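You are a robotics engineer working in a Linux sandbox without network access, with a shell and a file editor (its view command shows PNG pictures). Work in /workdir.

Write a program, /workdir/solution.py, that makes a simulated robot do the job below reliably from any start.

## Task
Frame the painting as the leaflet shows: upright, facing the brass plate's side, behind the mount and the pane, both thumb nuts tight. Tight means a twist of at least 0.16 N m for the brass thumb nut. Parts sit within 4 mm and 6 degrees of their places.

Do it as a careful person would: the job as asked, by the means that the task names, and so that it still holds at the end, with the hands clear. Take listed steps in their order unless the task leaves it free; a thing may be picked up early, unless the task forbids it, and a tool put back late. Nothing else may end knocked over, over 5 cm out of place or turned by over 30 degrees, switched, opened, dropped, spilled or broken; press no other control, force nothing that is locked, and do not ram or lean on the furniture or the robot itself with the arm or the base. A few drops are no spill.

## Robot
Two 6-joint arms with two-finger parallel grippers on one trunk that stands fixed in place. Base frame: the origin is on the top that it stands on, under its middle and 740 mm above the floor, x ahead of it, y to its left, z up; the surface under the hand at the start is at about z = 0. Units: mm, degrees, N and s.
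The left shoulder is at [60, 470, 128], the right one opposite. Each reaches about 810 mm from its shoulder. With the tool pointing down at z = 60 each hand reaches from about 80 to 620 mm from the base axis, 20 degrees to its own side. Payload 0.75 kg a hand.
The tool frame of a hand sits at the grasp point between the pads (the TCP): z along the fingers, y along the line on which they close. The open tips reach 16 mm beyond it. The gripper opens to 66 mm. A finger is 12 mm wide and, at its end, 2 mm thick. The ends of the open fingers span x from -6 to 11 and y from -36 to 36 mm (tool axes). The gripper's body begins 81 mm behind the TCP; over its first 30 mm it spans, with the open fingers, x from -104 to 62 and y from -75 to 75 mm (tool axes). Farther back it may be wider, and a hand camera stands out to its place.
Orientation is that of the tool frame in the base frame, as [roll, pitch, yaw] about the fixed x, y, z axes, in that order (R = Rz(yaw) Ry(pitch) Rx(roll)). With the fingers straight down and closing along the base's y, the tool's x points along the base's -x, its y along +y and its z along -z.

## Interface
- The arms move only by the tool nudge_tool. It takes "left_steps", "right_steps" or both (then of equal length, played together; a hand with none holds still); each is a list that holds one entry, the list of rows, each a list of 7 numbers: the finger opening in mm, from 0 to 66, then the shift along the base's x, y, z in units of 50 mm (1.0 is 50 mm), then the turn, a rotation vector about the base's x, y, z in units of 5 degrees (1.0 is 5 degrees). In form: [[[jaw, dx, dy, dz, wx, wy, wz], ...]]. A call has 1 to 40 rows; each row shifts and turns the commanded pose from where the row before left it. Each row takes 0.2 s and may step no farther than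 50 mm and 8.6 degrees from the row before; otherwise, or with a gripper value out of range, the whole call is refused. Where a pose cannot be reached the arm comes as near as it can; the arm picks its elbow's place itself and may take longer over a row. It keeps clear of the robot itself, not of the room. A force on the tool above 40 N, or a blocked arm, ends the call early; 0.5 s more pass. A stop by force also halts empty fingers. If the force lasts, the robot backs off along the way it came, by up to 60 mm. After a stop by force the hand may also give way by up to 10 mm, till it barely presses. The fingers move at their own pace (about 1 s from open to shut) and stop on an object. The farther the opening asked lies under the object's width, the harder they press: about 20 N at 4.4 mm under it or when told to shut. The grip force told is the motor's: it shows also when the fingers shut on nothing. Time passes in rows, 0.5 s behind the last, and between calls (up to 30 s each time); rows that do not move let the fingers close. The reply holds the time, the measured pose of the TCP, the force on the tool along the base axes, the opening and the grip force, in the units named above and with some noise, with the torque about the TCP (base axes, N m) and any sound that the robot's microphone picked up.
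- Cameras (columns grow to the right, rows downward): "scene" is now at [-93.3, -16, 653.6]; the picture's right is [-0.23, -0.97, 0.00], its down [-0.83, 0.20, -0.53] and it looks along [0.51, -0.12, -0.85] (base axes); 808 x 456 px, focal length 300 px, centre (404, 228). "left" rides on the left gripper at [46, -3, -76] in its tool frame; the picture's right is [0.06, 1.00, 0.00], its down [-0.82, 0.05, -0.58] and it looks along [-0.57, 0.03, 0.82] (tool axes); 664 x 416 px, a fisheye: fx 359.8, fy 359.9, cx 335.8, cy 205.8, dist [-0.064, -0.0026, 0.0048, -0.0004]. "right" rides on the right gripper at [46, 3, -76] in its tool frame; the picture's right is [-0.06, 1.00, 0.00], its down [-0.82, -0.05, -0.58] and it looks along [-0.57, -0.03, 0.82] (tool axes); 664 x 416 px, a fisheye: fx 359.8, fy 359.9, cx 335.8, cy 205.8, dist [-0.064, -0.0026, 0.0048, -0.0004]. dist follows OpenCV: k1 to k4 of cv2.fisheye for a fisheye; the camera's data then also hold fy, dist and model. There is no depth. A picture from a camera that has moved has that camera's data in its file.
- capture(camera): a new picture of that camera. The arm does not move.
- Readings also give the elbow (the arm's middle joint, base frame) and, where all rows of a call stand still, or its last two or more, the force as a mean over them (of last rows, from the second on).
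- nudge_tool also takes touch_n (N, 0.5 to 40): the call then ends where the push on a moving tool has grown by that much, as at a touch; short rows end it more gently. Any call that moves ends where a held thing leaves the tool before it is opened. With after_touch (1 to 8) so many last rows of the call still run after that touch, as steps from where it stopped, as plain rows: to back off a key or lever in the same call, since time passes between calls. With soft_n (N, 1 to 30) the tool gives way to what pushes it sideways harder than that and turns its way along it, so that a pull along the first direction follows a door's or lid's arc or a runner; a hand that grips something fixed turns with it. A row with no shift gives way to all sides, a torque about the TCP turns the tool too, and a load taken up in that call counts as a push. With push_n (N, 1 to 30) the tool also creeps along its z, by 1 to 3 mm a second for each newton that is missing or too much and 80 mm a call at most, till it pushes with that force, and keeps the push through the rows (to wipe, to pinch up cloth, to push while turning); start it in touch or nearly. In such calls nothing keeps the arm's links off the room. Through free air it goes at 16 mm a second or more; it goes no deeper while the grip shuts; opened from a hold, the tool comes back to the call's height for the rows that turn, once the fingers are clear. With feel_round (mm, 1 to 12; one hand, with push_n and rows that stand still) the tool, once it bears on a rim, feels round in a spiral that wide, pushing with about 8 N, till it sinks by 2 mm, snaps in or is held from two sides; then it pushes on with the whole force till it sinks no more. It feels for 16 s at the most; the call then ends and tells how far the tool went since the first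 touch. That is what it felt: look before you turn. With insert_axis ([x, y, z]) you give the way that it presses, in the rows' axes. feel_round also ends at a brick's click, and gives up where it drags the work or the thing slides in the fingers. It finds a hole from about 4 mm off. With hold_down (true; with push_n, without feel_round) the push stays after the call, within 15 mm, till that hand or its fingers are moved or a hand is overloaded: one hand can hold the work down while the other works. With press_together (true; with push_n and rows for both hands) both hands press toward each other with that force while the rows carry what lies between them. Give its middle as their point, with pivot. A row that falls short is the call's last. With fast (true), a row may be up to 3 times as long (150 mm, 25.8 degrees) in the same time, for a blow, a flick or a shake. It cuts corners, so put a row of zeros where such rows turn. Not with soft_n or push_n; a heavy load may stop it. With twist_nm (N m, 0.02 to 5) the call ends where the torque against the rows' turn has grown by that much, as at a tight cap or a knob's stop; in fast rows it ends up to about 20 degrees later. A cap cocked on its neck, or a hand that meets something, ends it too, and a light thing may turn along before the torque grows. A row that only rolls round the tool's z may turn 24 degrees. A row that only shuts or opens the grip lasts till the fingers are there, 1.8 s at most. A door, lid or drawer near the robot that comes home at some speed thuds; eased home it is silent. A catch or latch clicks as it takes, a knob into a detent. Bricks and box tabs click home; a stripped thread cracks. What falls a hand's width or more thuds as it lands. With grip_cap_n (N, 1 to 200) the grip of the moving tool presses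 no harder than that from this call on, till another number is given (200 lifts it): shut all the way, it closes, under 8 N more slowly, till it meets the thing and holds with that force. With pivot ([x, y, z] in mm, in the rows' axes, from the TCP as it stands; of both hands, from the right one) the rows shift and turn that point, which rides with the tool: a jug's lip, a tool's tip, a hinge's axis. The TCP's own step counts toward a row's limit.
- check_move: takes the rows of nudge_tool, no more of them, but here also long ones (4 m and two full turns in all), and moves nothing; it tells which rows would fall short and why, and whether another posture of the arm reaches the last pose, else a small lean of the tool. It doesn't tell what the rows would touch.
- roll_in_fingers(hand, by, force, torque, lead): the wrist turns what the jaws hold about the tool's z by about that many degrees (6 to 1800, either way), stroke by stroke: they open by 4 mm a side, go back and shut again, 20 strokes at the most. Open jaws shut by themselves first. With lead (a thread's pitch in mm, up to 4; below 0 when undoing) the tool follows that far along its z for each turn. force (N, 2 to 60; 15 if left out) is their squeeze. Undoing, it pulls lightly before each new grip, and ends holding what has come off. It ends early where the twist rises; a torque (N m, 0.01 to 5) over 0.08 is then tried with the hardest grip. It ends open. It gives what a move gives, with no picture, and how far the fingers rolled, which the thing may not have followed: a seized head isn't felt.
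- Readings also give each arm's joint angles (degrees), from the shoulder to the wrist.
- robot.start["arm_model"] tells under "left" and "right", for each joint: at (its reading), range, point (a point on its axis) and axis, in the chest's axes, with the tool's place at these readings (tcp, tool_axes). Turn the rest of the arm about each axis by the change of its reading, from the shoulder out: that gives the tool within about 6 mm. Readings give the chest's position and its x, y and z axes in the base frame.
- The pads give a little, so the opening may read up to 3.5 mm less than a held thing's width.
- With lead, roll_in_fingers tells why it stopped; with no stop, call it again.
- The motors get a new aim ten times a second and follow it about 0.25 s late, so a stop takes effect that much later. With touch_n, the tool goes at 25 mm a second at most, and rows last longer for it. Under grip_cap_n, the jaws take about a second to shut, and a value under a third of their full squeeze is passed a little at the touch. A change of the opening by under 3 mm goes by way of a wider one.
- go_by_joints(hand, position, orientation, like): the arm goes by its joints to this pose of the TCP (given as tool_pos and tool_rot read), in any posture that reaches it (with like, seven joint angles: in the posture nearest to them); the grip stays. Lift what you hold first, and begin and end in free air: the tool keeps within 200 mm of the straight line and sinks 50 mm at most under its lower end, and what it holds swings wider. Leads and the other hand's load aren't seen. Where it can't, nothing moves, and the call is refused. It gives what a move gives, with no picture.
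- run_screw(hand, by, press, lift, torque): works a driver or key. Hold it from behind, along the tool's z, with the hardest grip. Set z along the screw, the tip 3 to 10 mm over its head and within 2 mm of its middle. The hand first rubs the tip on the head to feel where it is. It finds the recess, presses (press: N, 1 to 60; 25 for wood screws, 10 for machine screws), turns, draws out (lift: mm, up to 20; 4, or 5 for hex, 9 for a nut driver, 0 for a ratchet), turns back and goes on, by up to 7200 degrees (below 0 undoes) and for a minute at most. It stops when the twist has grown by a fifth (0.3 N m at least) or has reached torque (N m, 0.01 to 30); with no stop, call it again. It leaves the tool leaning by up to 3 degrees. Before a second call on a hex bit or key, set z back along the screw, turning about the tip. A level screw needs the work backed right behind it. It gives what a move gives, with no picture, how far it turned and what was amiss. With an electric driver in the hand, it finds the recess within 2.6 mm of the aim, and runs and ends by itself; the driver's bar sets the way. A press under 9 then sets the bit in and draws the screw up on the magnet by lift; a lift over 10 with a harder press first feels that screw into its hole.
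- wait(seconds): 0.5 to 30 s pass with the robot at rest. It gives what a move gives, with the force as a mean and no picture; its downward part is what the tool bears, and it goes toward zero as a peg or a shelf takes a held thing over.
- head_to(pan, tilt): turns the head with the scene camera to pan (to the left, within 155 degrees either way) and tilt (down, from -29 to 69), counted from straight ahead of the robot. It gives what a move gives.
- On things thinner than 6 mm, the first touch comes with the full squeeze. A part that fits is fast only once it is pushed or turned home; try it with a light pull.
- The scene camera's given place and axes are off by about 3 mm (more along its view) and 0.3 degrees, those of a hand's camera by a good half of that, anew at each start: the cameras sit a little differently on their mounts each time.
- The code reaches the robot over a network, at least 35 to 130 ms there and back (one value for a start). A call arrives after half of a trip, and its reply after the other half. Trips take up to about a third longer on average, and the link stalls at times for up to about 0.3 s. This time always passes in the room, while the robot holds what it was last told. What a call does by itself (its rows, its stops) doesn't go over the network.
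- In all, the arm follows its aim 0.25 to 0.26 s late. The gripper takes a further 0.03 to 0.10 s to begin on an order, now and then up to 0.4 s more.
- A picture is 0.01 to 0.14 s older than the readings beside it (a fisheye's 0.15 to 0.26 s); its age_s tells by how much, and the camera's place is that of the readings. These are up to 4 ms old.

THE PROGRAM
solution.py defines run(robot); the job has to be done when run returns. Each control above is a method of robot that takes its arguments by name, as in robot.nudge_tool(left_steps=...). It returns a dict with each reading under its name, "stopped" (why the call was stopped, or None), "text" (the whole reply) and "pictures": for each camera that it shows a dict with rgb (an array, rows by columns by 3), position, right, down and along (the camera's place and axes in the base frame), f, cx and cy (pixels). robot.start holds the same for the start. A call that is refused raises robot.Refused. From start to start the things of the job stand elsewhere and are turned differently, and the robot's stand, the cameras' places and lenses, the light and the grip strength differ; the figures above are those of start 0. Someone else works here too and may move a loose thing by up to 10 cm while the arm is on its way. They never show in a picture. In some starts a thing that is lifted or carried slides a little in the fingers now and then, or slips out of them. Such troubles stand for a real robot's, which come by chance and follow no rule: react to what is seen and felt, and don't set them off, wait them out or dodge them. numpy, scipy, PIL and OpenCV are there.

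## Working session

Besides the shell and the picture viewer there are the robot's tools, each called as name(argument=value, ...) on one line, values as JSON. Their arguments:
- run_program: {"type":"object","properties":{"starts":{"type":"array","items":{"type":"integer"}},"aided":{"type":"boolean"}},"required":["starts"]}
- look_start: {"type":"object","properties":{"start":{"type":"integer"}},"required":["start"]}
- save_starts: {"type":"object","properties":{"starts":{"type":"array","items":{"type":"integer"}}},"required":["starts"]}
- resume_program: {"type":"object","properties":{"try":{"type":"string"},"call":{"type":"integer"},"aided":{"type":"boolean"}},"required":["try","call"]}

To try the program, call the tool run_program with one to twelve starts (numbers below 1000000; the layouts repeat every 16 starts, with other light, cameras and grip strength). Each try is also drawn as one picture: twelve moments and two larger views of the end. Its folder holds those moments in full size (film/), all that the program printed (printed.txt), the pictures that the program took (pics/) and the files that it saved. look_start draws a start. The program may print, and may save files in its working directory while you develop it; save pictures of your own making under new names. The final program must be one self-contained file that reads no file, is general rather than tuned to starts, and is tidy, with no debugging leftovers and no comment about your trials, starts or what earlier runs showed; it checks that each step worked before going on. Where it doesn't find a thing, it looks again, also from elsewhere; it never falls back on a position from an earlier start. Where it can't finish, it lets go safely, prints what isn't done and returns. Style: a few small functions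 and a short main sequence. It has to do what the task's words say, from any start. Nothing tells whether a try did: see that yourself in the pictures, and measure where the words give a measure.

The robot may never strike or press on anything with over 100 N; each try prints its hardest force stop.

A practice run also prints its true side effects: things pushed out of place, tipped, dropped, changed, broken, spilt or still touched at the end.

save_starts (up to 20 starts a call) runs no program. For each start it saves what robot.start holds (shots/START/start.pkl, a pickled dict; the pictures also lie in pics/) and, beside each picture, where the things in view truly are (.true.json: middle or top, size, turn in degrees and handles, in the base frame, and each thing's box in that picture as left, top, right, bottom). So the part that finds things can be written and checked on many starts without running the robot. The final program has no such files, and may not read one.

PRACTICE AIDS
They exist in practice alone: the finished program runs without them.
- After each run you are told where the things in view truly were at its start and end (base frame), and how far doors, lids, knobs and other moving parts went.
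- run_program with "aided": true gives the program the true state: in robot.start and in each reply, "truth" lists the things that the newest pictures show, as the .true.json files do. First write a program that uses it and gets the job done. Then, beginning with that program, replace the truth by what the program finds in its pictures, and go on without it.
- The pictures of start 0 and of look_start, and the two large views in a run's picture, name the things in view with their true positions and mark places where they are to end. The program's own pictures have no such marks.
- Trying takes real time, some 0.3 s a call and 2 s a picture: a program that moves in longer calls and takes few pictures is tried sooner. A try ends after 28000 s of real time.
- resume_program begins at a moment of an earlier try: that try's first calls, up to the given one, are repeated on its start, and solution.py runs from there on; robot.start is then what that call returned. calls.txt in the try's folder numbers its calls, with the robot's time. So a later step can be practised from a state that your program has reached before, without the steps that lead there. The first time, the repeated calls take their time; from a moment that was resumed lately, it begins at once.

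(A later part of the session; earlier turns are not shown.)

View /workdir/pics/a.png

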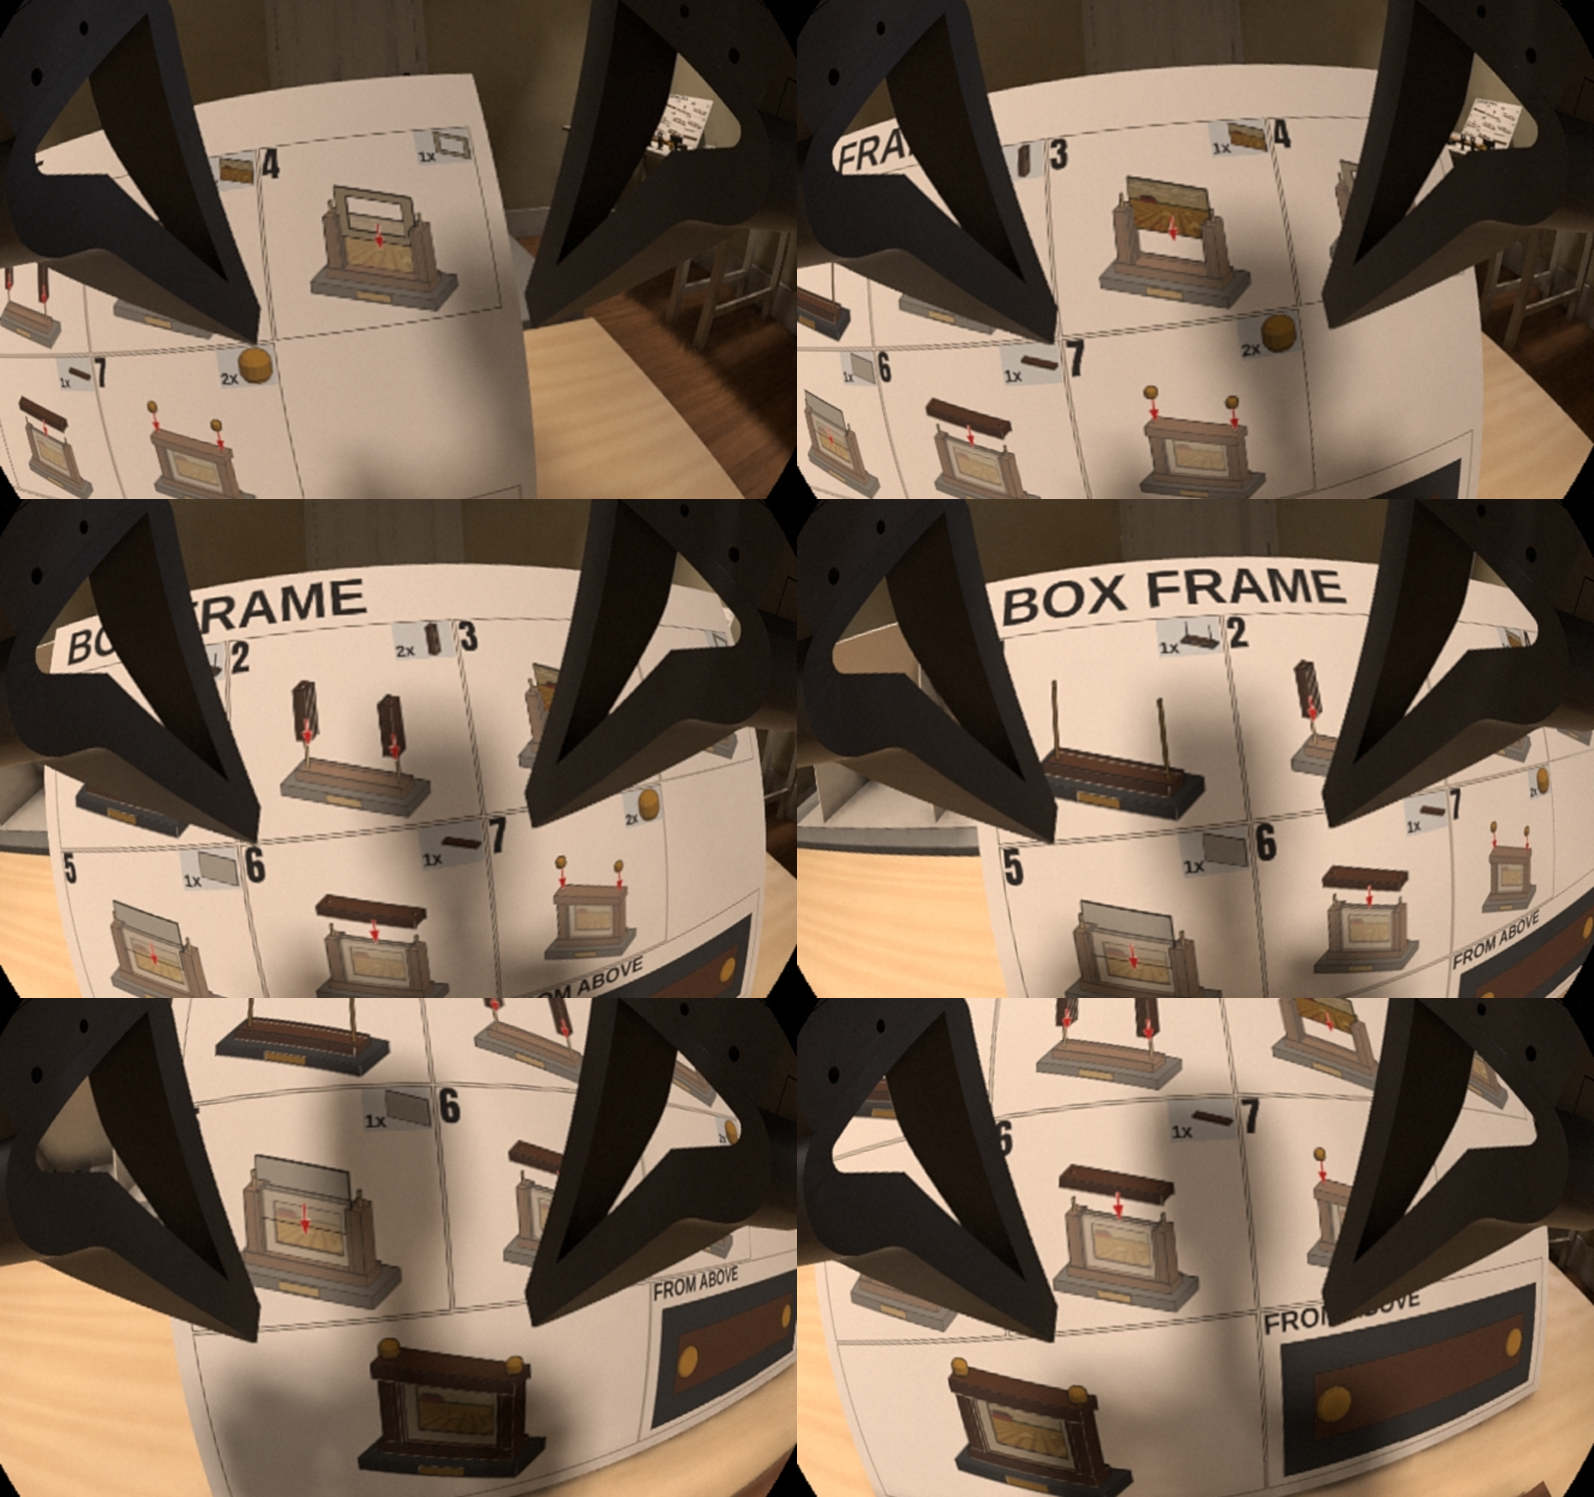

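View /workdir/pics/b.png

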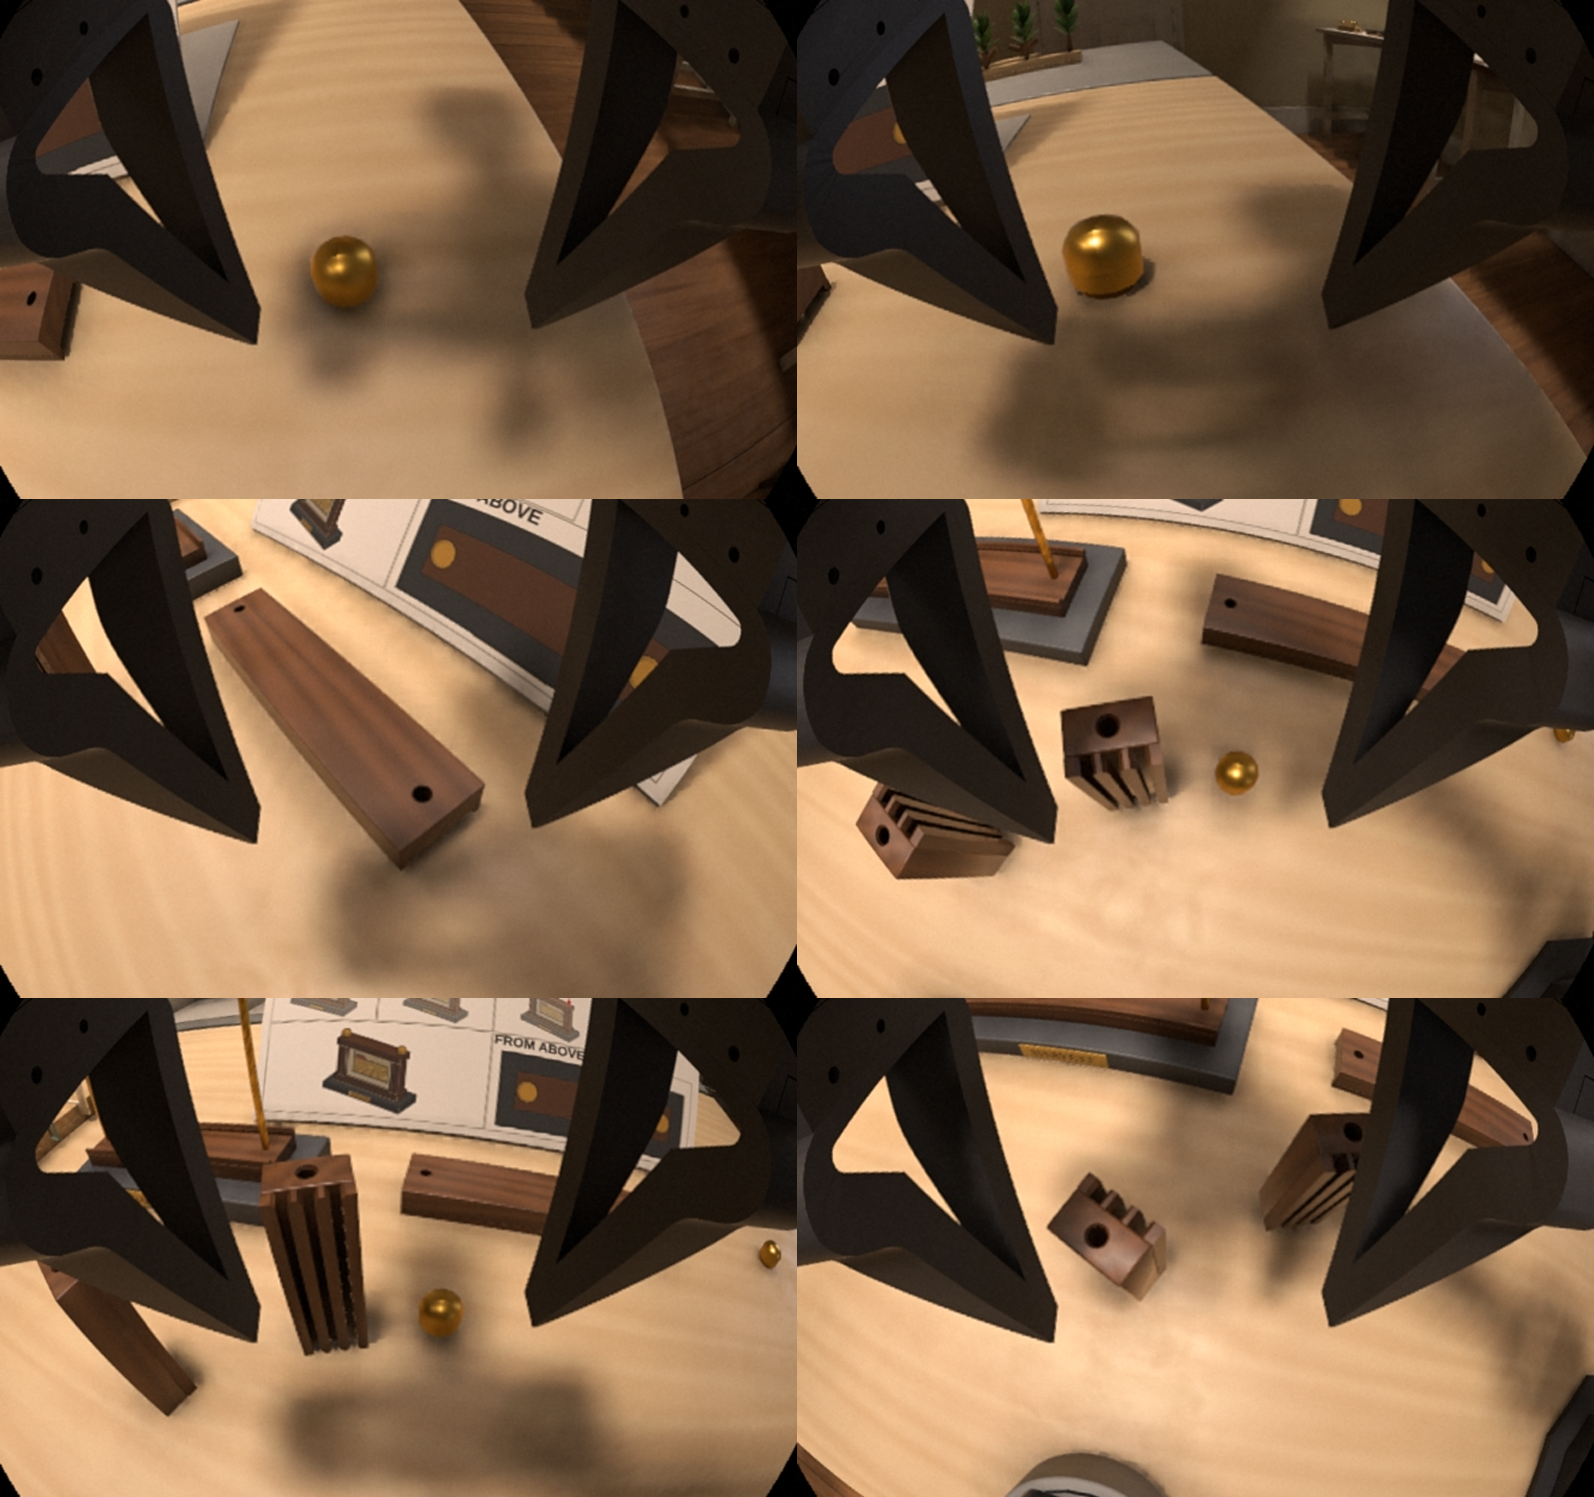

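View /workdir/pics/c.png

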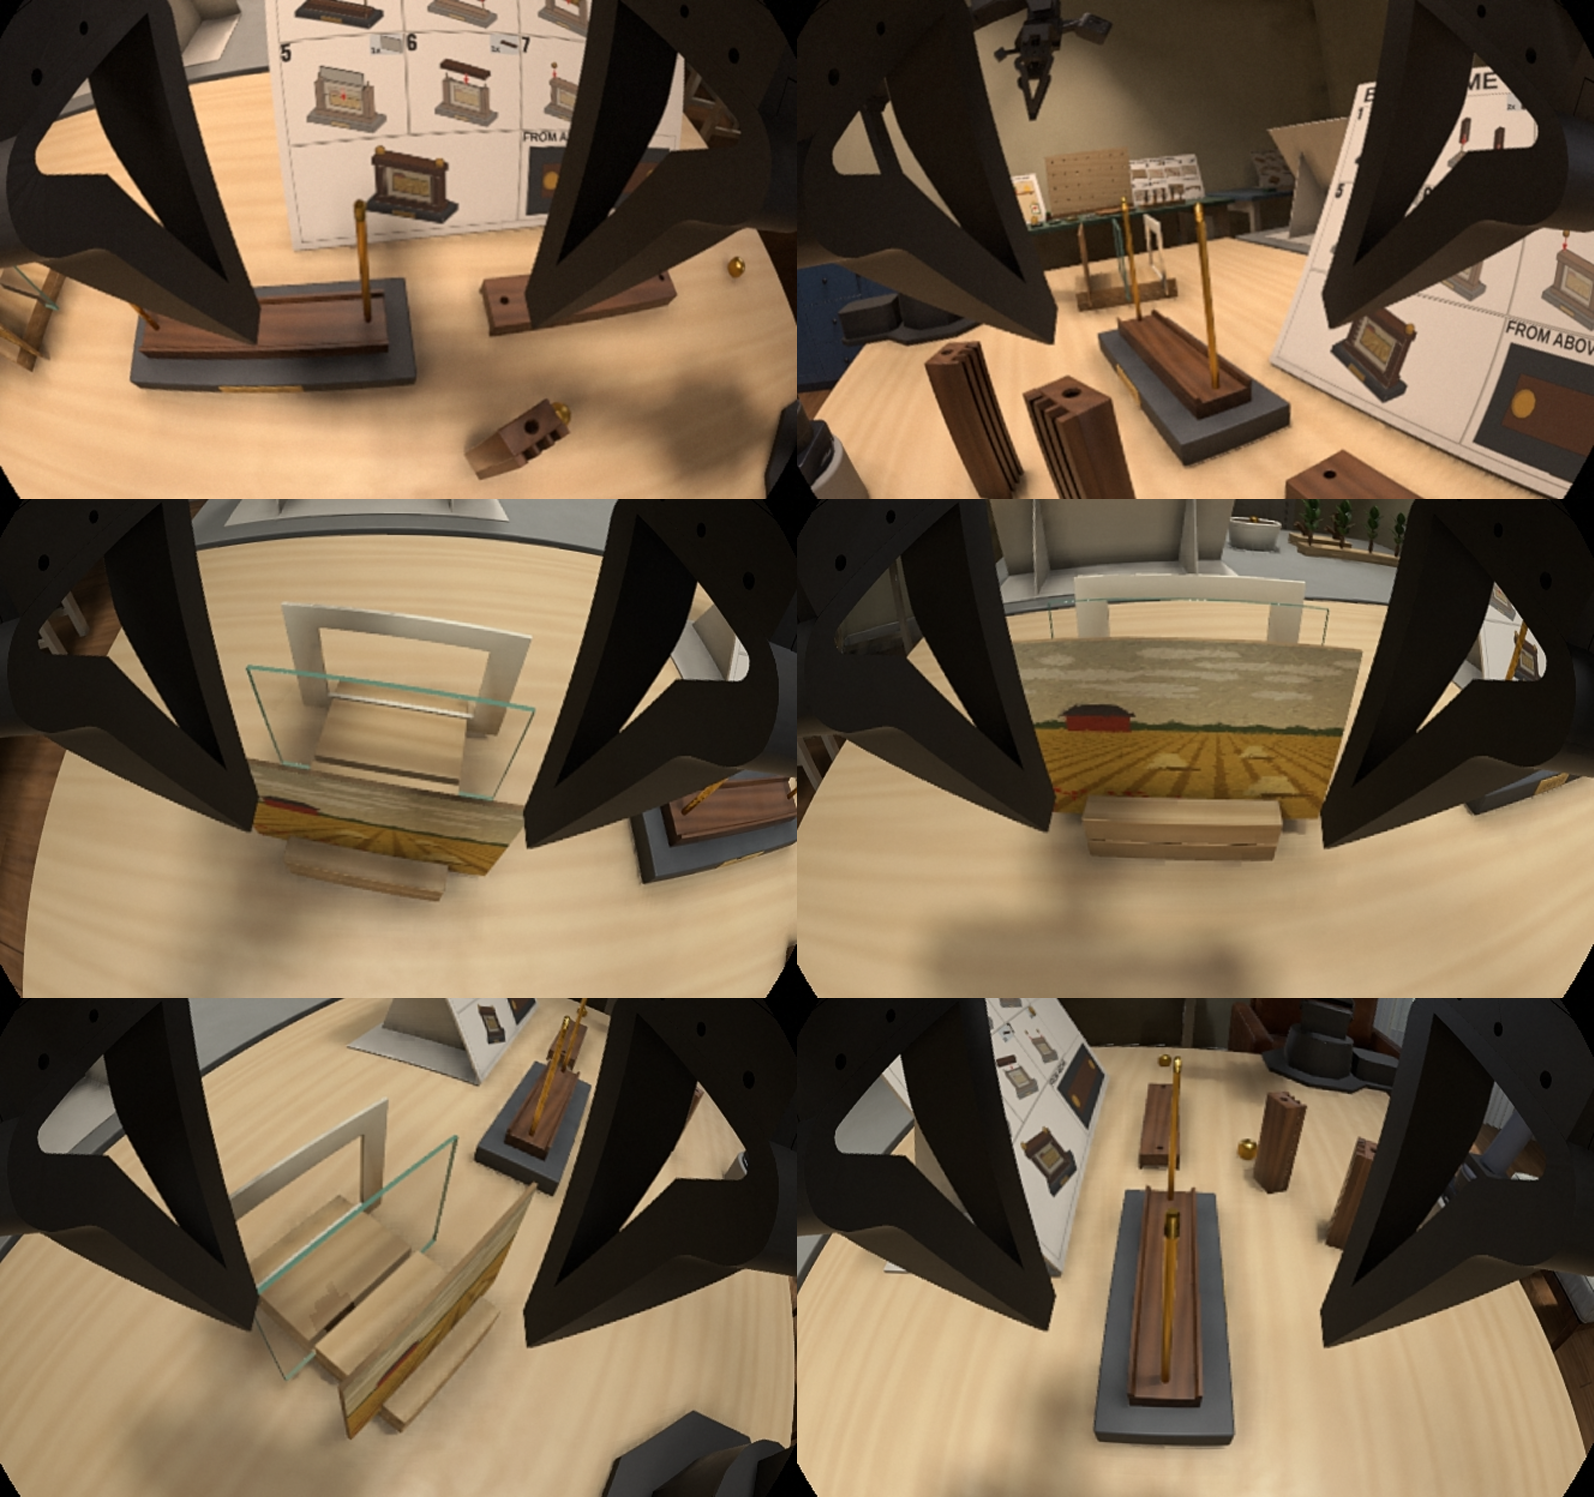

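```bash
cd /workdir; cat > dev/kin.py <<'EOF'
import numpy as np
from scipy.spatial.transform import Rotation as Rot
def rot(axis,deg): return Rot.from_rotvec(np.asarray(axis,float)*np.radians(deg)).as_matrix()
def fk_model(m,q,chest):
    R=np.eye(3); t=np.zeros(3)
    for a,p,q0,qi in zip(m['axis'],m['point'],m['at'],q):
        a=np.array(a); p=np.array(p)
        if not a.any(): continue
        Ri=rot(a/np.linalg.norm(a),qi-q0); t=t+R@(p-Ri@p); R=R@Ri
    return R@np.array(m['tcp'])+t+chest, R@np.array(m['tool_axes']).T
EOF
python3 -c "
import sys,pickle; sys.path.insert(0,'dev')
from kin import *
L=pickle.load(open('runs/002_start7/log.pkl','rb'))
s=L[0][2]
for h in ('left','right'):
  m=s['arm_model'][h]; P=np.array(m['point']); print(np.linalg.norm(np.diff(np.vstack([P,m['tcp']]),axis=0),axis=1), m['at'], m['axis'])
for i,(n,k,r) in enumerate(L):
    if n!='nudge_tool': continue
    h='left' if 'left_steps' in k else 'right'
    p,R=fk_model(s['arm_model'][h],r[h+'_joint angles'],np.array([0,0,128.]))
    Rr=Rot.from_euler('xyz',r[h+'_tool_rot'],degrees=True).as_matrix()
    print(i,h,(p-r[h+'_tool_pos']).round(1),Rot.from_matrix(R@Rr.T).as_rotvec(degrees=True).round(2),r[h+'_joint angles'])
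print(L[9][2]['text'][:400]); print(L[37][2]['text'][:300]); print(L[37][2]['text'][-400:]); print(L[38][2]['truth'])
"
```

```text
[ 48.           0.         305.8828207  200.04164566  99.95684069
 104.70248326  95.00215787] [24.4, -22.95, 0.0, 98.11, -0.06, 105.25, 24.33] [[0.0, 0.0, -1.0], [0.413, 0.9107, 0.0], [0.0, 0.0, 0.0], [0.413, 0.9107, 0.0], [-0.8803, 0.3993, -0.2561], [0.4128, 0.9108, 0.001], [0.0061, -0.0039, 1.0]]
[ 48.           0.         305.92188545 200.04801924 100.01489889
 104.80849202  95.00657872] [-0.03, -3.86, 0.0, 99.12, -0.16, 85.46, -0.19] [[0.0, 0.0, 1.0], [0.0005, 1.0, 0.0], [0.0, 0.0, 0.0], [0.0005, 1.0, 0.0], [0.9958, -0.0005, -0.0917], [0.0002, 1.0, -0.0028], [-0.0125, -0.0028, -0.9999]]
1 right [-0.1  0.1 -0.4] [-0.04  0.1  -0.06] [13.9, -13.6, 0.0, 99.7, -0.1, 94.9, 14.0]
3 right [ 0.2  0.4 -0.4] [ 0.    0.05 -0.09] [35.8, -3.1, 0.0, 101.1, -24.2, 55.2, 45.0]
5 right [ 0.1 -0.  -0.3] [ 0.02  0.05 -0.02] [47.2, 9.5, 0.0, 86.3, -28.5, 62.3, 55.4]
7 right [0.1 0.1 0. ] [-0.01  0.01  0.03] [54.7, 24.4, 0.0, 64.1, -29.6, 72.4, 58.4]
9 right [-0.1  0.5  0.3] [-0.04 -0.05  0.02] [59.7, 51.2, 0.0, 16.9, -30.0, 92.5, 52.7]
11 right [-0.2  0.3 -0.6] [-0.07  0.06  0.04] [60.2, 45.6, 0.0, 39.2, -22.7, 85.0, 59.6]
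13 right [-0.4  0.6  0. ] [0.07 0.05 0.  ] [54.2, 23.6, 0.0, 75.7, -22.6, 68.8, 60.1]
15 right [ 0.6 -0.4  0.1] [ 0.02  0.02 -0.11] [46.7, 9.9, 0.0, 94.9, -21.8, 60.7, 55.0]
17 right [0.1 0.2 0.2] [ 0.03 -0.   -0.01] [58.7, 28.9, 0.0, 72.6, -14.3, 71.5, 62.3]
19 right [-0.3  0.3 -0.4] [-0.    0.07 -0.08] [41.3, 2.8, 0.0, 112.4, -12.9, 55.3, 47.6]
21 right [-0.2  0.1  0.3] [ 0.04  0.06 -0.03] [46.5, -1.1, 0.0, 86.8, -1.0, 95.5, 46.2]
22 right [0.4 0.1 0. ] [-0.01 -0.08 -0.07] [8.3, -10.1, 0.0, 134.9, -0.3, 54.3, 8.4]
24 right [-0.2 -0.  -0.3] [ 0.01  0.02 -0.03] [11.5, -16.4, 0.0, 154.6, -15.7, 18.6, 25.5]
26 right [-0.   0.5 -0.4] [-0.01  0.05  0.01] [32.0, -14.7, 0.0, 111.1, -0.5, 83.2, 32.0]
27 right [-0.3  0.4 -0.1] [0.09 0.01 0.01] [34.8, -1.9, 0.0, 120.2, 0.3, 60.8, -25.1]
29 right [-0.2  0.4  0.2] [-0.01 -0.02  0.09] [46.4, -2.3, 0.0, 86.7, -0.7, 95.5, 46.0]
30 right [-0.2  0.1  0. ] [-0.03  0.05  0.04] [62.5, 19.1, 0.0, 80.5, 12.5, 95.3, 42.2]
32 right [0.2 0.1 0.1] [ 0.04 -0.06 -0.01] [78.2, 4.1, 0.0, 104.9, -9.6, 67.7, 61.5]
34 right [0.3 0.4 0.1] [0.07 0.01 0.  ] [71.3, 33.6, 0.0, 58.2, 18.6, 103.8, 53.2]
36 right [-0.   0.2  0. ] [ 0.01 -0.01  0.  ] [67.5, 33.1, 0.0, 35.2, -0.4, 112.4, 66.7]
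37 right [-0.2  0.1 -0.2] [-0.1   0.05 -0.05] [69.6, 46.0, 0.0, 14.2, -0.8, 120.5, 68.9]
39 right [ 0.2 -0.1  0.4] [-0.    0.02 -0.05] [69.6, 46.4, 0.0, 13.2, -0.8, 121.0, 68.9]
41 right [ 0.2 -0.2 -0.2] [-0.04  0.02 -0.02] [91.3, 13.7, 0.0, 96.4, -46.0, 78.4, 103.7]
43 right [-0.1 -0.1 -0.3] [ 0.   -0.01 -0.09] [53.5, -17.9, 0.0, 131.7, 27.0, 26.1, -37.0]
45 right [ 0.   0.2 -0.1] [ 0.03 -0.02  0.05] [74.2, -31.4, 0.0, 117.6, -24.5, 87.8, 73.1]
46 left [-0.   0.1 -0.1] [-0.01  0.08 -0.03] [15.3, -24.5, 0.0, 119.6, 0.2, 85.6, 15.1]
48 left [ 0.   0.4 -0.1] [0.05 0.05 0.06] [10.8, -50.4, 0.0, 149.6, -0.1, 61.3, 0.7]
50 left [-0.   0.1  0.1] [ 0.03  0.05 -0.04] [-5.5, -17.3, 0.0, 114.1, 0.9, 83.7, -65.6]
52 left [0.2 0.1 0.3] [-0.04 -0.09  0.  ] [35.4, -4.8, 0.0, 101.3, 8.7, 78.7, -55.8]
t: 8.2
left_tool_pos: [266.5, 376.7, 304.7]
left_tool_rot: [179.9, -0.3, -179.9]
left_force: [-1.5, -1.0, -0.2]
left_ft_torque: [0.07, -0.05, 0.05]
left_gripper_width: 66.0
left_gripper_force: 0.1
left_joint angles: [24.2, -22.9, 0.0, 98.1, 0.1, 105.3, 24.3]
left_elbow: [3.1, 494.9, 428.0]
right_tool_pos: [452.1, 2.4, 217.7]
right_tool_rot: [-179.2, 35.0, -179.4]
right_force: [-5.9, -11.4, -3.5]
r
t: 38.4
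left_tool_pos: [266.7, 376.7, 304.7]
left_tool_rot: [180.0, -0.4, -179.9]
left_force: [-0.7, 0.5, -0.2]
left_ft_torque: [0.01, 0.02, 0.05]
left_gripper_width: 66.0
left_gripper_force: 0.1
left_joint angles: [24.2, -22.9, 0.0, 98.1, 0.1, 105.3, 24.3]
left_elbow: [3.8, 495.0, 427.9]
right_tool
69.6, 46.0, 0.0, 14.2, -0.8, 120.5, 68.9]
right_elbow: [150.1, -228.9, 293.9]
right hand out of reach, approached as far as the arm can: row 2 (row 2: the arm is stretched; short by 21.0 mm and 0.0 degrees)
right joints allow a turn about the tool's z of: [100.0, -240.0]
chest position: [-0.0, -0.1, 128.1]
chest axes: [[1.0, 0.0, 0.0], [0.0, 1.0, 0.0], [0.0, 0.0, 1.0]]
head pan, tilt: [-0.9, 52.5]
[{'name': 'grooved frame side', 'centre': [163.0, 14.0, 52.0], 'size': [25.0, 34.0, 104.0], 'yaw': 157.0, 'tilt': 0, 'foot_top_z': [0.0, 104.0]}, {'name': 'grooved frame side', 'centre': [223.0, -68.0, 52.0], 'size': [25.0, 34.0, 104.0], 'yaw': 23.0, 'tilt': 0, 'foot_top_z': [0.0, 104.0]}, {'name': 'wheat field painting', 'centre': [321.0, 421.0, 65.0], 'size': [152.0, 3.0, 102.0], 'yaw': -101.0, 'tilt': 0, 'foot_top_z': [14.0, 116.0]}, {'name': 'cream window mount', 'centre': [428.0, 400.0, 65.0], 'size': [152.0, 3.0, 102.0], 'yaw': -101.0, 'tilt': 0, 'foot_top_z': [14.0, 116.0]}, {'name': 'clear pane', 'centre': [375.0, 410.0, 65.0], 'size': [152.0, 3.0, 102.0], 'yaw': -101.0, 'tilt': 0, 'foot_top_z': [14.0, 116.0]}, {'name': 'frame top rail', 'centre': [345.0, -182.0, 11.0], 'size': [198.0, 44.0, 21.0], 'yaw': 91.0, 'tilt': 0, 'foot_top_z': [0.0, 21.0]}, {'name': 'brass thumb nut', 'centre': [242.0, -122.0, 11.0], 'size': [24.0, 24.0, 21.0], 'yaw': 2.0, 'tilt': 0, 'foot_top_z': [0.0, 21.0]}, {'name': 'brass thumb nut', 'centre': [350.0, -417.0, 11.0], 'size': [24.0, 24.0, 21.0], 'yaw': 135.0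, 'tilt': 0, 'foot_top_z': [0.0, 21.0]}, {'name': 'slate plinth', 'centre': [330.0, 100.0, 83.0], 'size': [236.0, 86.0, 166.0], 'yaw': -90.0, 'tilt': 0, 'foot_top_z': [0.0, 166.0]}, {'name': 'slotted block', 'centre': [375.0, 410.0, 15.0], 'size': [100.0, 150.0, 30.0], 'yaw': -101.0, 'tilt': 0, 'foot_top_z': [0.0, 30.0]}, {'name': 'leaflet', 'centre': [522.0, -128.0, 133.0], 'size': [420.0, 193.0, 265.0], 'yaw': -87.0, 'tilt': 0, 'foot_top_z': [0.0, 265.0]}]
```

```bash
cd /workdir; cat > dev/kin.py <<'EOF'
import numpy as np
from scipy.spatial.transform import Rotation as Rot
def Rz(a): return Rot.from_euler('z',a,degrees=True).as_matrix()
def Ry(a): return Rot.from_euler('y',a,degrees=True).as_matrix()
def Rx(a): return Rot.from_euler('x',a,degrees=True).as_matrix()
DOWN=np.diag([-1.,1,-1])
SH={'left':np.array([60,470,128.]),'right':np.array([60,-470,128.])}
UP=np.array([59.55,0,300.]); FORE=300.; HAND=199.75
def chain(h,q):
    s=SH[h]; R1=Rz(q[0]); R2=R1@Ry(q[1]); e=s+R2@UP; R3=R2@Ry(q[2]-90); w=e+R3[:,0]*FORE
    R4=R3@Rx(q[3]); R5=R4@Ry(q[4]); R=R5@Rx(q[5])@Ry(90)
    return w+R[:,2]*HAND,R,np.array([s,s,e,w,w,w]),np.array([[0,0,1],R1[:,1],R1[:,1],R3[:,0],R4[:,1],R5[:,0]])
def fk(h,q): return chain(h,q)[:2]
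def jac(h,q):
    p,R,P,A=chain(h,q); return np.vstack([np.cross(A,p-P).T,A.T])
def ik(h,p,R):
    w=p-R[:,2]*HAND-SH[h]; a=np.degrees(np.arctan2(w[1],w[0])); r=np.hypot(w[0],w[1]); d=np.hypot(r,w[2]); u=np.linalg.norm(UP)
    c=(u*u+d*d-FORE**2)/(2*u*d)
    if abs(c)>1: return None
    el=np.arctan2(w[2],r)+np.arccos(c); q1=np.degrees(np.arctan2(UP[2],UP[0])-el)
    pit=-np.degrees(np.arctan2(w[2]-u*np.sin(el),r-u*np.cos(el)))
    M=(Rz(a)@Ry(pit)).T@R@Ry(-90)
    return np.array([a,q1,pit-q1+90,*Rot.from_matrix(M).as_euler('XYX',degrees=True)])
def Rof(r,h): return Rot.from_euler('xyz',r[h+'_tool_rot'],degrees=True).as_matrix()
def pose(r,h): return np.array(r[h+'_tool_pos'],float),Rof(r,h)
def qread(r,h):
    q=np.array(r[h+'_joint angles'])[[0,1,3,4,5,6]]
    return q*([-1,1,1,-1,1,-1] if h=='left' else 1)
def tau(r,h):
    q=ik(h,*pose(r,h)); return jac(h,q).T@np.r_[np.array(r[h+'_force'])/1000,r[h+'_ft_torque']]
EOF
cat > dev/explib2.py <<'EOF'
import pickle
LOG=[]
class B:
    def __init__(s,robot):
        s.robot=robot; s.r=robot.start; LOG.append(('start',None,robot.start,None))
        s.cp={h:np.array(s.r[h+'_tool_pos'],float) for h in ('left','right')}
        s.cR={h:Rof(s.r,h) for h in ('left','right')}
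        s.jaw={h:s.r[h+'_gripper_width'] for h in ('left','right')}
    def call(s,name,**k):
        r=getattr(s.robot,name)(**k); LOG.append((name,k,r,{h:(s.cp[h],s.cR[h]) for h in s.cp}))
        if 'left_tool_pos' in r: s.r=r
        return r
    def path(s,h,poses,step=30,rest=0,**k):
        rows=[]
        for p,R in poses:
            p=np.array(p,float)
            q=ik(h,p,R); assert q is not None and q[2]>18 and q[4]<124,(p,q)
            d=p-s.cp[h]; w=Rot.from_matrix(R@s.cR[h].T).as_rotvec(degrees=True)
            n=int(max(1,np.ceil(np.linalg.norm(d)/step),np.ceil(np.linalg.norm(w)/8)))
            rows+=[[float(s.jaw[h]),*map(float,d/n/50),*map(float,w/n/5)]]*n
            s.cp[h]=p; s.cR[h]=R
        rows+=[[float(s.jaw[h]),0,0,0,0,0,0]]*rest
        r=s.call('nudge_tool',**{h+'_steps':[rows]},**k)
        s.show(h); return r
    def show(s,h):
        r=s.r; p,R=s.cp[h],s.cR[h]
        e=np.array(r[h+'_tool_pos'])-p
        print(len(LOG)-1,h[0],'t',r['t'],'err',e.round(1),'dq',(ik(h,*pose(r,h))-ik(h,p,R)).round(2),'tau',tau(r,h).round(2),'w',r[h+'_gripper_width'],r['stopped'] or '')
    def go(s,h,p=None,R=None,jaw=None,**k):
        if jaw is not None: s.jaw[h]=jaw
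        return s.path(h,[(s.cp[h] if p is None else p,s.cR[h] if R is None else R)],**k)
    def cap(s,c): return s.call('capture',camera=c)
    def look(s,h,target,dist,yaw,pitch,aim=25,roll=0):
        R=Rz(yaw)@Ry(-pitch)@DOWN@Rz(roll)
        al=R@Ry(-aim)[:,2]; cam=np.array(target)-al*dist
        p=cam-R@np.array([46,0,-76]); q=ik(h,p,R)
        if q is None or q[2]<=18 or q[4]>=124: print('skip',target,dist,yaw,pitch,p); return
        s.go(h,p,R,rest=2); return s.cap(h)
def save(): pickle.dump(LOG,open('log.pkl','wb'))
np.set_printoptions(suppress=True,linewidth=200)
EOF
cat dev/kin.py dev/explib2.py > solution.py; cat >> solution.py <<'EOF'
def run(robot):
    b=B(robot)
    try:
        h='left'
        b.go(h,[330,120,240],Rz(-90)@DOWN); b.go(h,rest=3); b.go(h,rest=3)
        q=ik(h,b.cp[h],b.cR[h]); q0=q.copy()
        for sg,n in ((1,10),(-1,14),(1,10)):
            print('dir',sg)
            for i in range(n):
                q=q+sg*0.1*np.array([1,1,-1,1,1,1]); b.go(h,*fk(h,q),rest=2)
        for amp,dec,n in ((1,.7,8),(1,.8,12),(-1,.8,12),(.7,.85,12)):
            for hold in (1,2):
                b.go(h,*fk(h,q0+2))
                print('dither',amp,dec,n,hold)
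                b.path(h,[fk(h,q0+amp*(-dec)**i) for i in range(n) for _ in range(hold)]+[fk(h,q0)],rest=2)
        print('slow'); b.go(h,*fk(h,q0+2)); b.go(h,*fk(h,q0),step=2); b.go(h,rest=3)
        print('fast'); b.go(h,*fk(h,q0+2)); b.go(h,*fk(h,q0),step=50); b.go(h,rest=3)
        for j in (66,44,34,24,3,0):
            b.go(h,jaw=j,rest=2); b.cap(h)
    finally: save()
EOF
```

```text
(no output)
```

run_program(starts=[7])

```text
start 7: the program ran to its end; ended at 113 s after 71 calls; force stops 0; side effects: none; picture: runs/003_start7/film.png
truly, at the start (base frame, mm): grooved frame side middle [163.0, 14.0, 52.0], turned 157.0 degrees; grooved frame side middle [223.0, -68.0, 52.0], turned 23.0 degrees; wheat field painting middle [321.0, 421.0, 65.0], turned -101.0 degrees; cream window mount middle [428.0, 400.0, 65.0], turned -101.0 degrees; clear pane middle [375.0, 410.0, 65.0], turned -101.0 degrees; frame top rail middle [345.0, -182.0, 11.0], turned 91.0 degrees; brass thumb nut middle [242.0, -122.0, 11.0], turned 2.0 degrees; brass thumb nut middle [350.0, -417.0, 11.0], turned 135.0 degrees; slotted block middle [375.0, 410.0, 15.0], turned -101.0 degrees; leaflet middle [522.0, -128.0, 133.0], turned -87.0 degrees; slate plinth middle [330.0, 100.0, 83.0], turned -90.0 degrees
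truly, at the end (base frame, mm): grooved frame side middle [163.0, 14.0, 52.0], turned 157.0 degrees; grooved frame side middle [223.0, -68.0, 52.0], turned 23.0 degrees; wheat field painting middle [321.0, 421.0, 65.0], turned -101.0 degrees; cream window mount middle [428.0, 400.0, 65.0], turned -101.0 degrees; clear pane middle [375.0, 410.0, 65.0], turned -101.0 degrees; frame top rail middle [345.0, -182.0, 11.0], turned 91.0 degrees; brass thumb nut middle [242.0, -122.0, 11.0], turned 2.0 degrees; brass thumb nut middle [350.0, -417.0, 11.0], turned 135.0 degrees; slate plinth middle [330.0, 100.0, 83.0], turned -90.0 degrees; leaflet middle [522.0, -128.0, 133.0], turned -87.0 degrees; slotted block middle [375.0, 410.0, 15.0], turned -101.0 degrees
 66.0 
dither -1 0.8 12 1
47 l t 74.6 err [  0.9  -1.5 -11.9] dq [ 0.16  1.43  0.16 -0.43  0.13  0.4 ] tau [ 0.22 -0.3  -2.27  0.02 -1.66 -0.01] w 66.0 
48 l t 75.6 err [-0.5 -1.5  1.8] dq [ 0.15 -0.21 -0.09 -0.71 -0.27  0.2 ] tau [-0.38 -1.67 -1.5  -0.23 -0.48  0.  ] w 66.0 
dither -1 0.8 12 2
49 l t 82.1 err [ 0.9 -1.9 -8.1] dq [ 0.07  1.11 -0.1  -0.28  0.09  0.22] tau [-0.12  0.36  0.22 -0.14 -0.17  0.01] w 66.0 
50 l t 83.1 err [-0.4 -2.5  2.2] dq [ 0.08 -0.01 -0.46 -0.72 -0.08  0.03] tau [ 0.04 -1.59 -1.48 -0.08 -0.5  -0.05] w 66.0 
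dither 0.7 0.85 12 1
51 l t 86.8 err [  2.   -2.3 -12.7] dq [ 0.25  1.76 -0.18 -0.51  0.21  0.37] tau [-0.1   1.24  0.25 -0.03 -0.52 -0.05] w 66.0 
52 l t 87.8 err [ 1.7 -2.6  0.5] dq [ 0.31  0.22 -0.5  -0.78 -0.36  0.15] tau [-0.07 -1.38 -1.35 -0.05 -0.58  0.03] w 66.0 
dither 0.7 0.85 12 2
53 l t 93.9 err [  1.5  -2.3 -13.3] dq [ 0.16  1.63  0.14 -0.43 -0.04  0.3 ] tau [-0.08  0.81 -0.7  -0.02 -0.97 -0.01] w 66.0 
slow
54 l t 94.9 err [ 0.1 -2.8  3.1] dq [ 0.13  0.07 -0.76 -0.78  0.06  0.08] tau [-0.45 -1.3  -1.13 -0.23 -0.37  0.02] w 66.0 
55 l t 99.2 err [  3.3  -1.  -16.8] dq [ 0.43  2.25 -0.11 -0.39  0.45  0.35] tau [-0.26  1.38 -0.15 -0.04 -0.7  -0.04] w 66.0 
56 l t 100.6 err [  3.3  -1.2 -16.3] dq [ 0.41  2.18 -0.11 -0.37  0.38  0.33] tau [ 0.31  1.11 -0.36  0.2  -0.76 -0.07] w 66.0 
fast
57 l t 101.6 err [ 0.8 -4.   4. ] dq [-0.04  0.31 -1.3  -0.48  0.24  0.17] tau [ 0.13 -1.45 -1.35 -0.   -0.52  0.01] w 66.0 
58 l t 102.5 err [  4.2   0.4 -19.6] dq [ 0.58  2.3   0.36 -0.27  0.23  0.61] tau [ 0.18  2.5   1.3   0.18 -0.13  0.01] w 66.0 
59 l t 103.9 err [  4.1  -0.5 -18. ] dq [ 0.51  2.19  0.2  -0.3   0.13  0.55] tau [ 0.13  1.72  0.91  0.12 -0.06 -0.  ] w 66.0 
60 l t 105.2 err [  4.3  -0.9 -17.3] dq [ 0.53  2.25 -0.02 -0.36  0.22  0.56] tau [ 0.13  1.97  0.78  0.16 -0.32  0.  ] w 66.0 
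62 l t 106.9 err [  3.9  -1.6 -16.5] dq [ 0.49  2.21 -0.12 -0.49  0.2   0.5 ] tau [ 0.11  1.95  1.33  0.11 -0.09 -0.01] w 44.0 
64 l t 108.5 err [  3.8  -1.8 -14.1] dq [ 0.46  2.18 -0.54 -0.48  0.51  0.47] tau [ 0.69  0.8  -1.    0.34 -1.31 -0.  ] w 34.0 
66 l t 110.1 err [  3.8  -1.8 -13.8] dq [ 0.48  2.13 -0.52 -0.54  0.46  0.49] tau [ 0.51  0.77 -1.01  0.21 -1.3   0.02] w 24.0 
68 l t 111.7 err [  3.5  -1.8 -14. ] dq [ 0.45  2.08 -0.4  -0.54  0.4   0.46] tau [ 0.07 -0.09 -2.47  0.01 -1.86  0.03] w 2.0 
70 l t 113.1 err [  3.4  -1.7 -13.9] dq [ 0.45  2.05 -0.38 -0.54  0.4   0.46] tau [-0.12 -0.22 -2.64 -0.08 -1.95 -0.01] w 0.0
```

```bash
cd /workdir; head -38 runs/003_start7/printed.txt; ls runs/003_start7/pics/*.png
```

```text
1 l t 3.0 err [ 0.1  2.2 -3.5] dq [ 0.4  -0.2   0.98 -0.48 -0.41 -0.36] tau [ 0.07  1.69  3.98  0.    2.2  -0.01] w 66.0 
2 l t 4.5 err [ 0.6  1.5 -3.6] dq [ 0.4  -0.01  0.71 -0.48 -0.34 -0.17] tau [ 0.2   0.87  3.25  0.04  2.07 -0.01] w 66.0 
3 l t 5.9 err [ 0.6  1.4 -3.4] dq [ 0.39  0.01  0.64 -0.48 -0.29 -0.18] tau [ 0.02  1.22  3.44 -0.05  2.02 -0.01] w 66.0 
dir 1
4 l t 7.1 err [-0.4  0.8 -2.9] dq [ 0.29 -0.08  0.69 -0.58 -0.34 -0.08] tau [-0.25  1.54  3.73 -0.17  2.09 -0.01] w 66.0 
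5 l t 8.4 err [-1.1  0.  -3.2] dq [ 0.16 -0.06  0.71 -0.62 -0.4   0.01] tau [ 0.24  0.93  2.8   0.02  1.72 -0.02] w 66.0 
6 l t 9.6 err [-1.4  0.  -3.2] dq [ 0.07  0.07  0.52 -0.47 -0.13 -0.05] tau [-0.21  1.18  3.43 -0.12  2.05  0.01] w 66.0 
7 l t 10.9 err [-1.8 -0.4 -2.9] dq [ 0.04  0.01  0.55 -0.57 -0.19 -0.09] tau [-0.15  0.61  2.44 -0.09  1.71 -0.01] w 66.0 
8 l t 12.1 err [-2.1 -0.1 -2.6] dq [ 0.08 -0.16  0.74 -0.67 -0.32 -0.04] tau [-0.54  0.28  2.19 -0.33  1.64 -0.02] w 66.0 
9 l t 13.3 err [-2.1 -0.2 -2.5] dq [ 0.11 -0.22  0.81 -0.76 -0.42 -0.01] tau [-0.15  0.1   1.67 -0.15  1.3  -0.03] w 66.0 
10 l t 14.6 err [-1.8  0.1 -3.6] dq [ 0.08 -0.03  0.74 -0.55 -0.26 -0.11] tau [-0.48  1.35  4.01 -0.33  2.44  0.  ] w 66.0 
11 l t 15.8 err [-1.2  0.3 -3.5] dq [ 0.19 -0.06  0.76 -0.65 -0.34  0.01] tau [-0.45  0.95  2.99 -0.28  1.88 -0.03] w 66.0 
12 l t 17.1 err [-1.9 -0.3 -3.3] dq [ 0.12 -0.12  0.82 -0.75 -0.44 -0.06] tau [-0.32  0.85  3.23 -0.21  2.14 -0.03] w 66.0 
13 l t 18.3 err [-1.7  0.  -2.9] dq [ 0.2  -0.21  0.87 -0.84 -0.5   0.02] tau [-0.1   0.93  2.9  -0.09  1.83  0.  ] w 66.0 
dir -1
14 l t 19.6 err [-0.7  0.5 -3.1] dq [ 0.31 -0.08  0.73 -0.74 -0.39  0.12] tau [0.3  0.26 1.58 0.09 1.11 0.  ] w 66.0 
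15 l t 20.8 err [ 0.2  1.2 -3.3] dq [ 0.38  0.05  0.56 -0.58 -0.18  0.2 ] tau [0.32 1.07 3.42 0.12 2.14 0.02] w 66.0 
16 l t 22.0 err [-0.3  0.6 -3.3] dq [ 0.24  0.17  0.39 -0.48 -0.03  0.16] tau [0.1  0.53 2.07 0.01 1.34 0.03] w 66.0 
17 l t 23.3 err [ 0.4  0.9 -3.6] dq [ 0.29  0.28  0.27 -0.38  0.08  0.21] tau [ 0.4   0.33  1.83  0.1   1.2  -0.01] w 66.0 
18 l t 24.5 err [ 1.1  1.  -3.8] dq [ 0.39  0.43  0.1  -0.43  0.19  0.29] tau [ 0.32 -0.93 -1.26  0.23 -0.34  0.03] w 66.0 
19 l t 25.8 err [ 1.2  0.9 -4.5] dq [ 0.34  0.52  0.1  -0.33  0.2   0.25] tau [ 0.27 -0.07  0.63  0.22  0.6   0.02] w 66.0 
20 l t 27.0 err [ 0.9  0.7 -4.5] dq [ 0.26  0.6  -0.01 -0.23  0.33  0.16] tau [ 0.01 -0.6  -1.02  0.07 -0.42 -0.01] w 66.0 
21 l t 28.2 err [ 0.7 -0.3 -5.1] dq [ 0.26  0.72 -0.08 -0.48  0.27  0.22] tau [-0.35 -0.69 -1.1  -0.08 -0.34  0.02] w 66.0 
22 l t 29.5 err [ 1.5  0.  -5.4] dq [ 0.33  0.85 -0.22 -0.38  0.37  0.18] tau [ 0.48 -0.93 -1.94  0.29 -0.93  0.04] w 66.0 
23 l t 30.7 err [ 1.8  0.1 -5.8] dq [ 0.32  0.94 -0.28 -0.28  0.45  0.17] tau [-0.07 -0.6  -1.5   0.04 -0.84  0.03] w 66.0 
24 l t 32.0 err [ 1.9 -0.2 -6.2] dq [ 0.26  1.08 -0.41 -0.19  0.54  0.21] tau [ 0.14 -0.12 -0.09  0.09  0.06  0.03] w 66.0 
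25 l t 33.2 err [ 1.6 -0.5 -6.9] dq [ 0.32  1.18 -0.41 -0.45  0.57  0.23] tau [ 0.24 -1.2  -2.64  0.18 -1.35  0.02] w 66.0 
26 l t 34.5 err [  1.6  -0.9 -10.4] dq [ 0.25  1.21  0.2  -0.35  0.02  0.16] tau [ 0.23 -0.85 -2.8   0.14 -1.72  0.02] w 66.0 
27 l t 35.7 err [  1.1  -1.3 -11. ] dq [ 0.11  1.35  0.12 -0.2   0.14  0.02] tau [ 0.53 -0.88 -3.34  0.25 -2.14  0.01] w 66.0 
dir 1
28 l t 37.0 err [  0.2  -1.9 -10.8] dq [ 0.03  1.18  0.32 -0.36 -0.07 -0.06] tau [-0.19  0.13 -1.29 -0.06 -1.01 -0.02] w 66.0 
29 l t 38.2 err [ -0.8  -2.3 -10.4] dq [-0.06  1.07  0.42 -0.46 -0.16 -0.15] tau [-0.19  0.5  -0.15 -0.04 -0.32 -0.02] w 66.0 
30 l t 39.4 err [ -0.6  -1.9 -10.4] dq [ 0.03  0.93  0.61 -0.55 -0.32 -0.06] tau [-0.09  0.16 -0.38  0.01 -0.34 -0.06] w 66.0 
31 l t 40.7 err [-1.4 -2.1 -9.9] dq [-0.08  0.81  0.71 -0.51 -0.37 -0.25] tau [-0.03  0.86  0.97 -0.08  0.12 -0.03] w 66.0 
32 l t 41.9 err [-1.4 -1.7 -8.8] dq [ 0.03  0.74  0.61 -0.69 -0.24 -0.05] tau [-0.08  1.76  3.04 -0.11  1.35 -0.03] w 66.0 
33 l t 43.2 err [-0.9 -1.5 -8.4] dq [ 0.1   0.65  0.66 -0.71 -0.36 -0.07] tau [-0.44  1.39  2.15 -0.29  0.87 -0.04] w 66.0 
34 l t 44.4 err [-1.2 -0.5 -7.3] dq [ 0.06  0.58  0.56 -0.48 -0.03 -0.08] tau [-0.22  1.7   3.16 -0.14  1.48 -0.01] w 66.0 
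35 l t 45.6 err [-1.  -0.6 -5.7] dq [ 0.1   0.47  0.39 -0.56 -0.   -0.03] tau [-0.21  1.28  3.24 -0.17  1.8   0.01] w 66.0 
runs/003_start7/pics/000_left.png
runs/003_start7/pics/000_right.png
runs/003_start7/pics/000_scene.png
runs/003_start7/pics/078_left.png
runs/003_start7/pics/080_left.png
runs/003_start7/pics/082_left.png
runs/003_start7/pics/084_left.png
runs/003_start7/pics/087_left.png
runs/003_start7/pics/089_left.png
```

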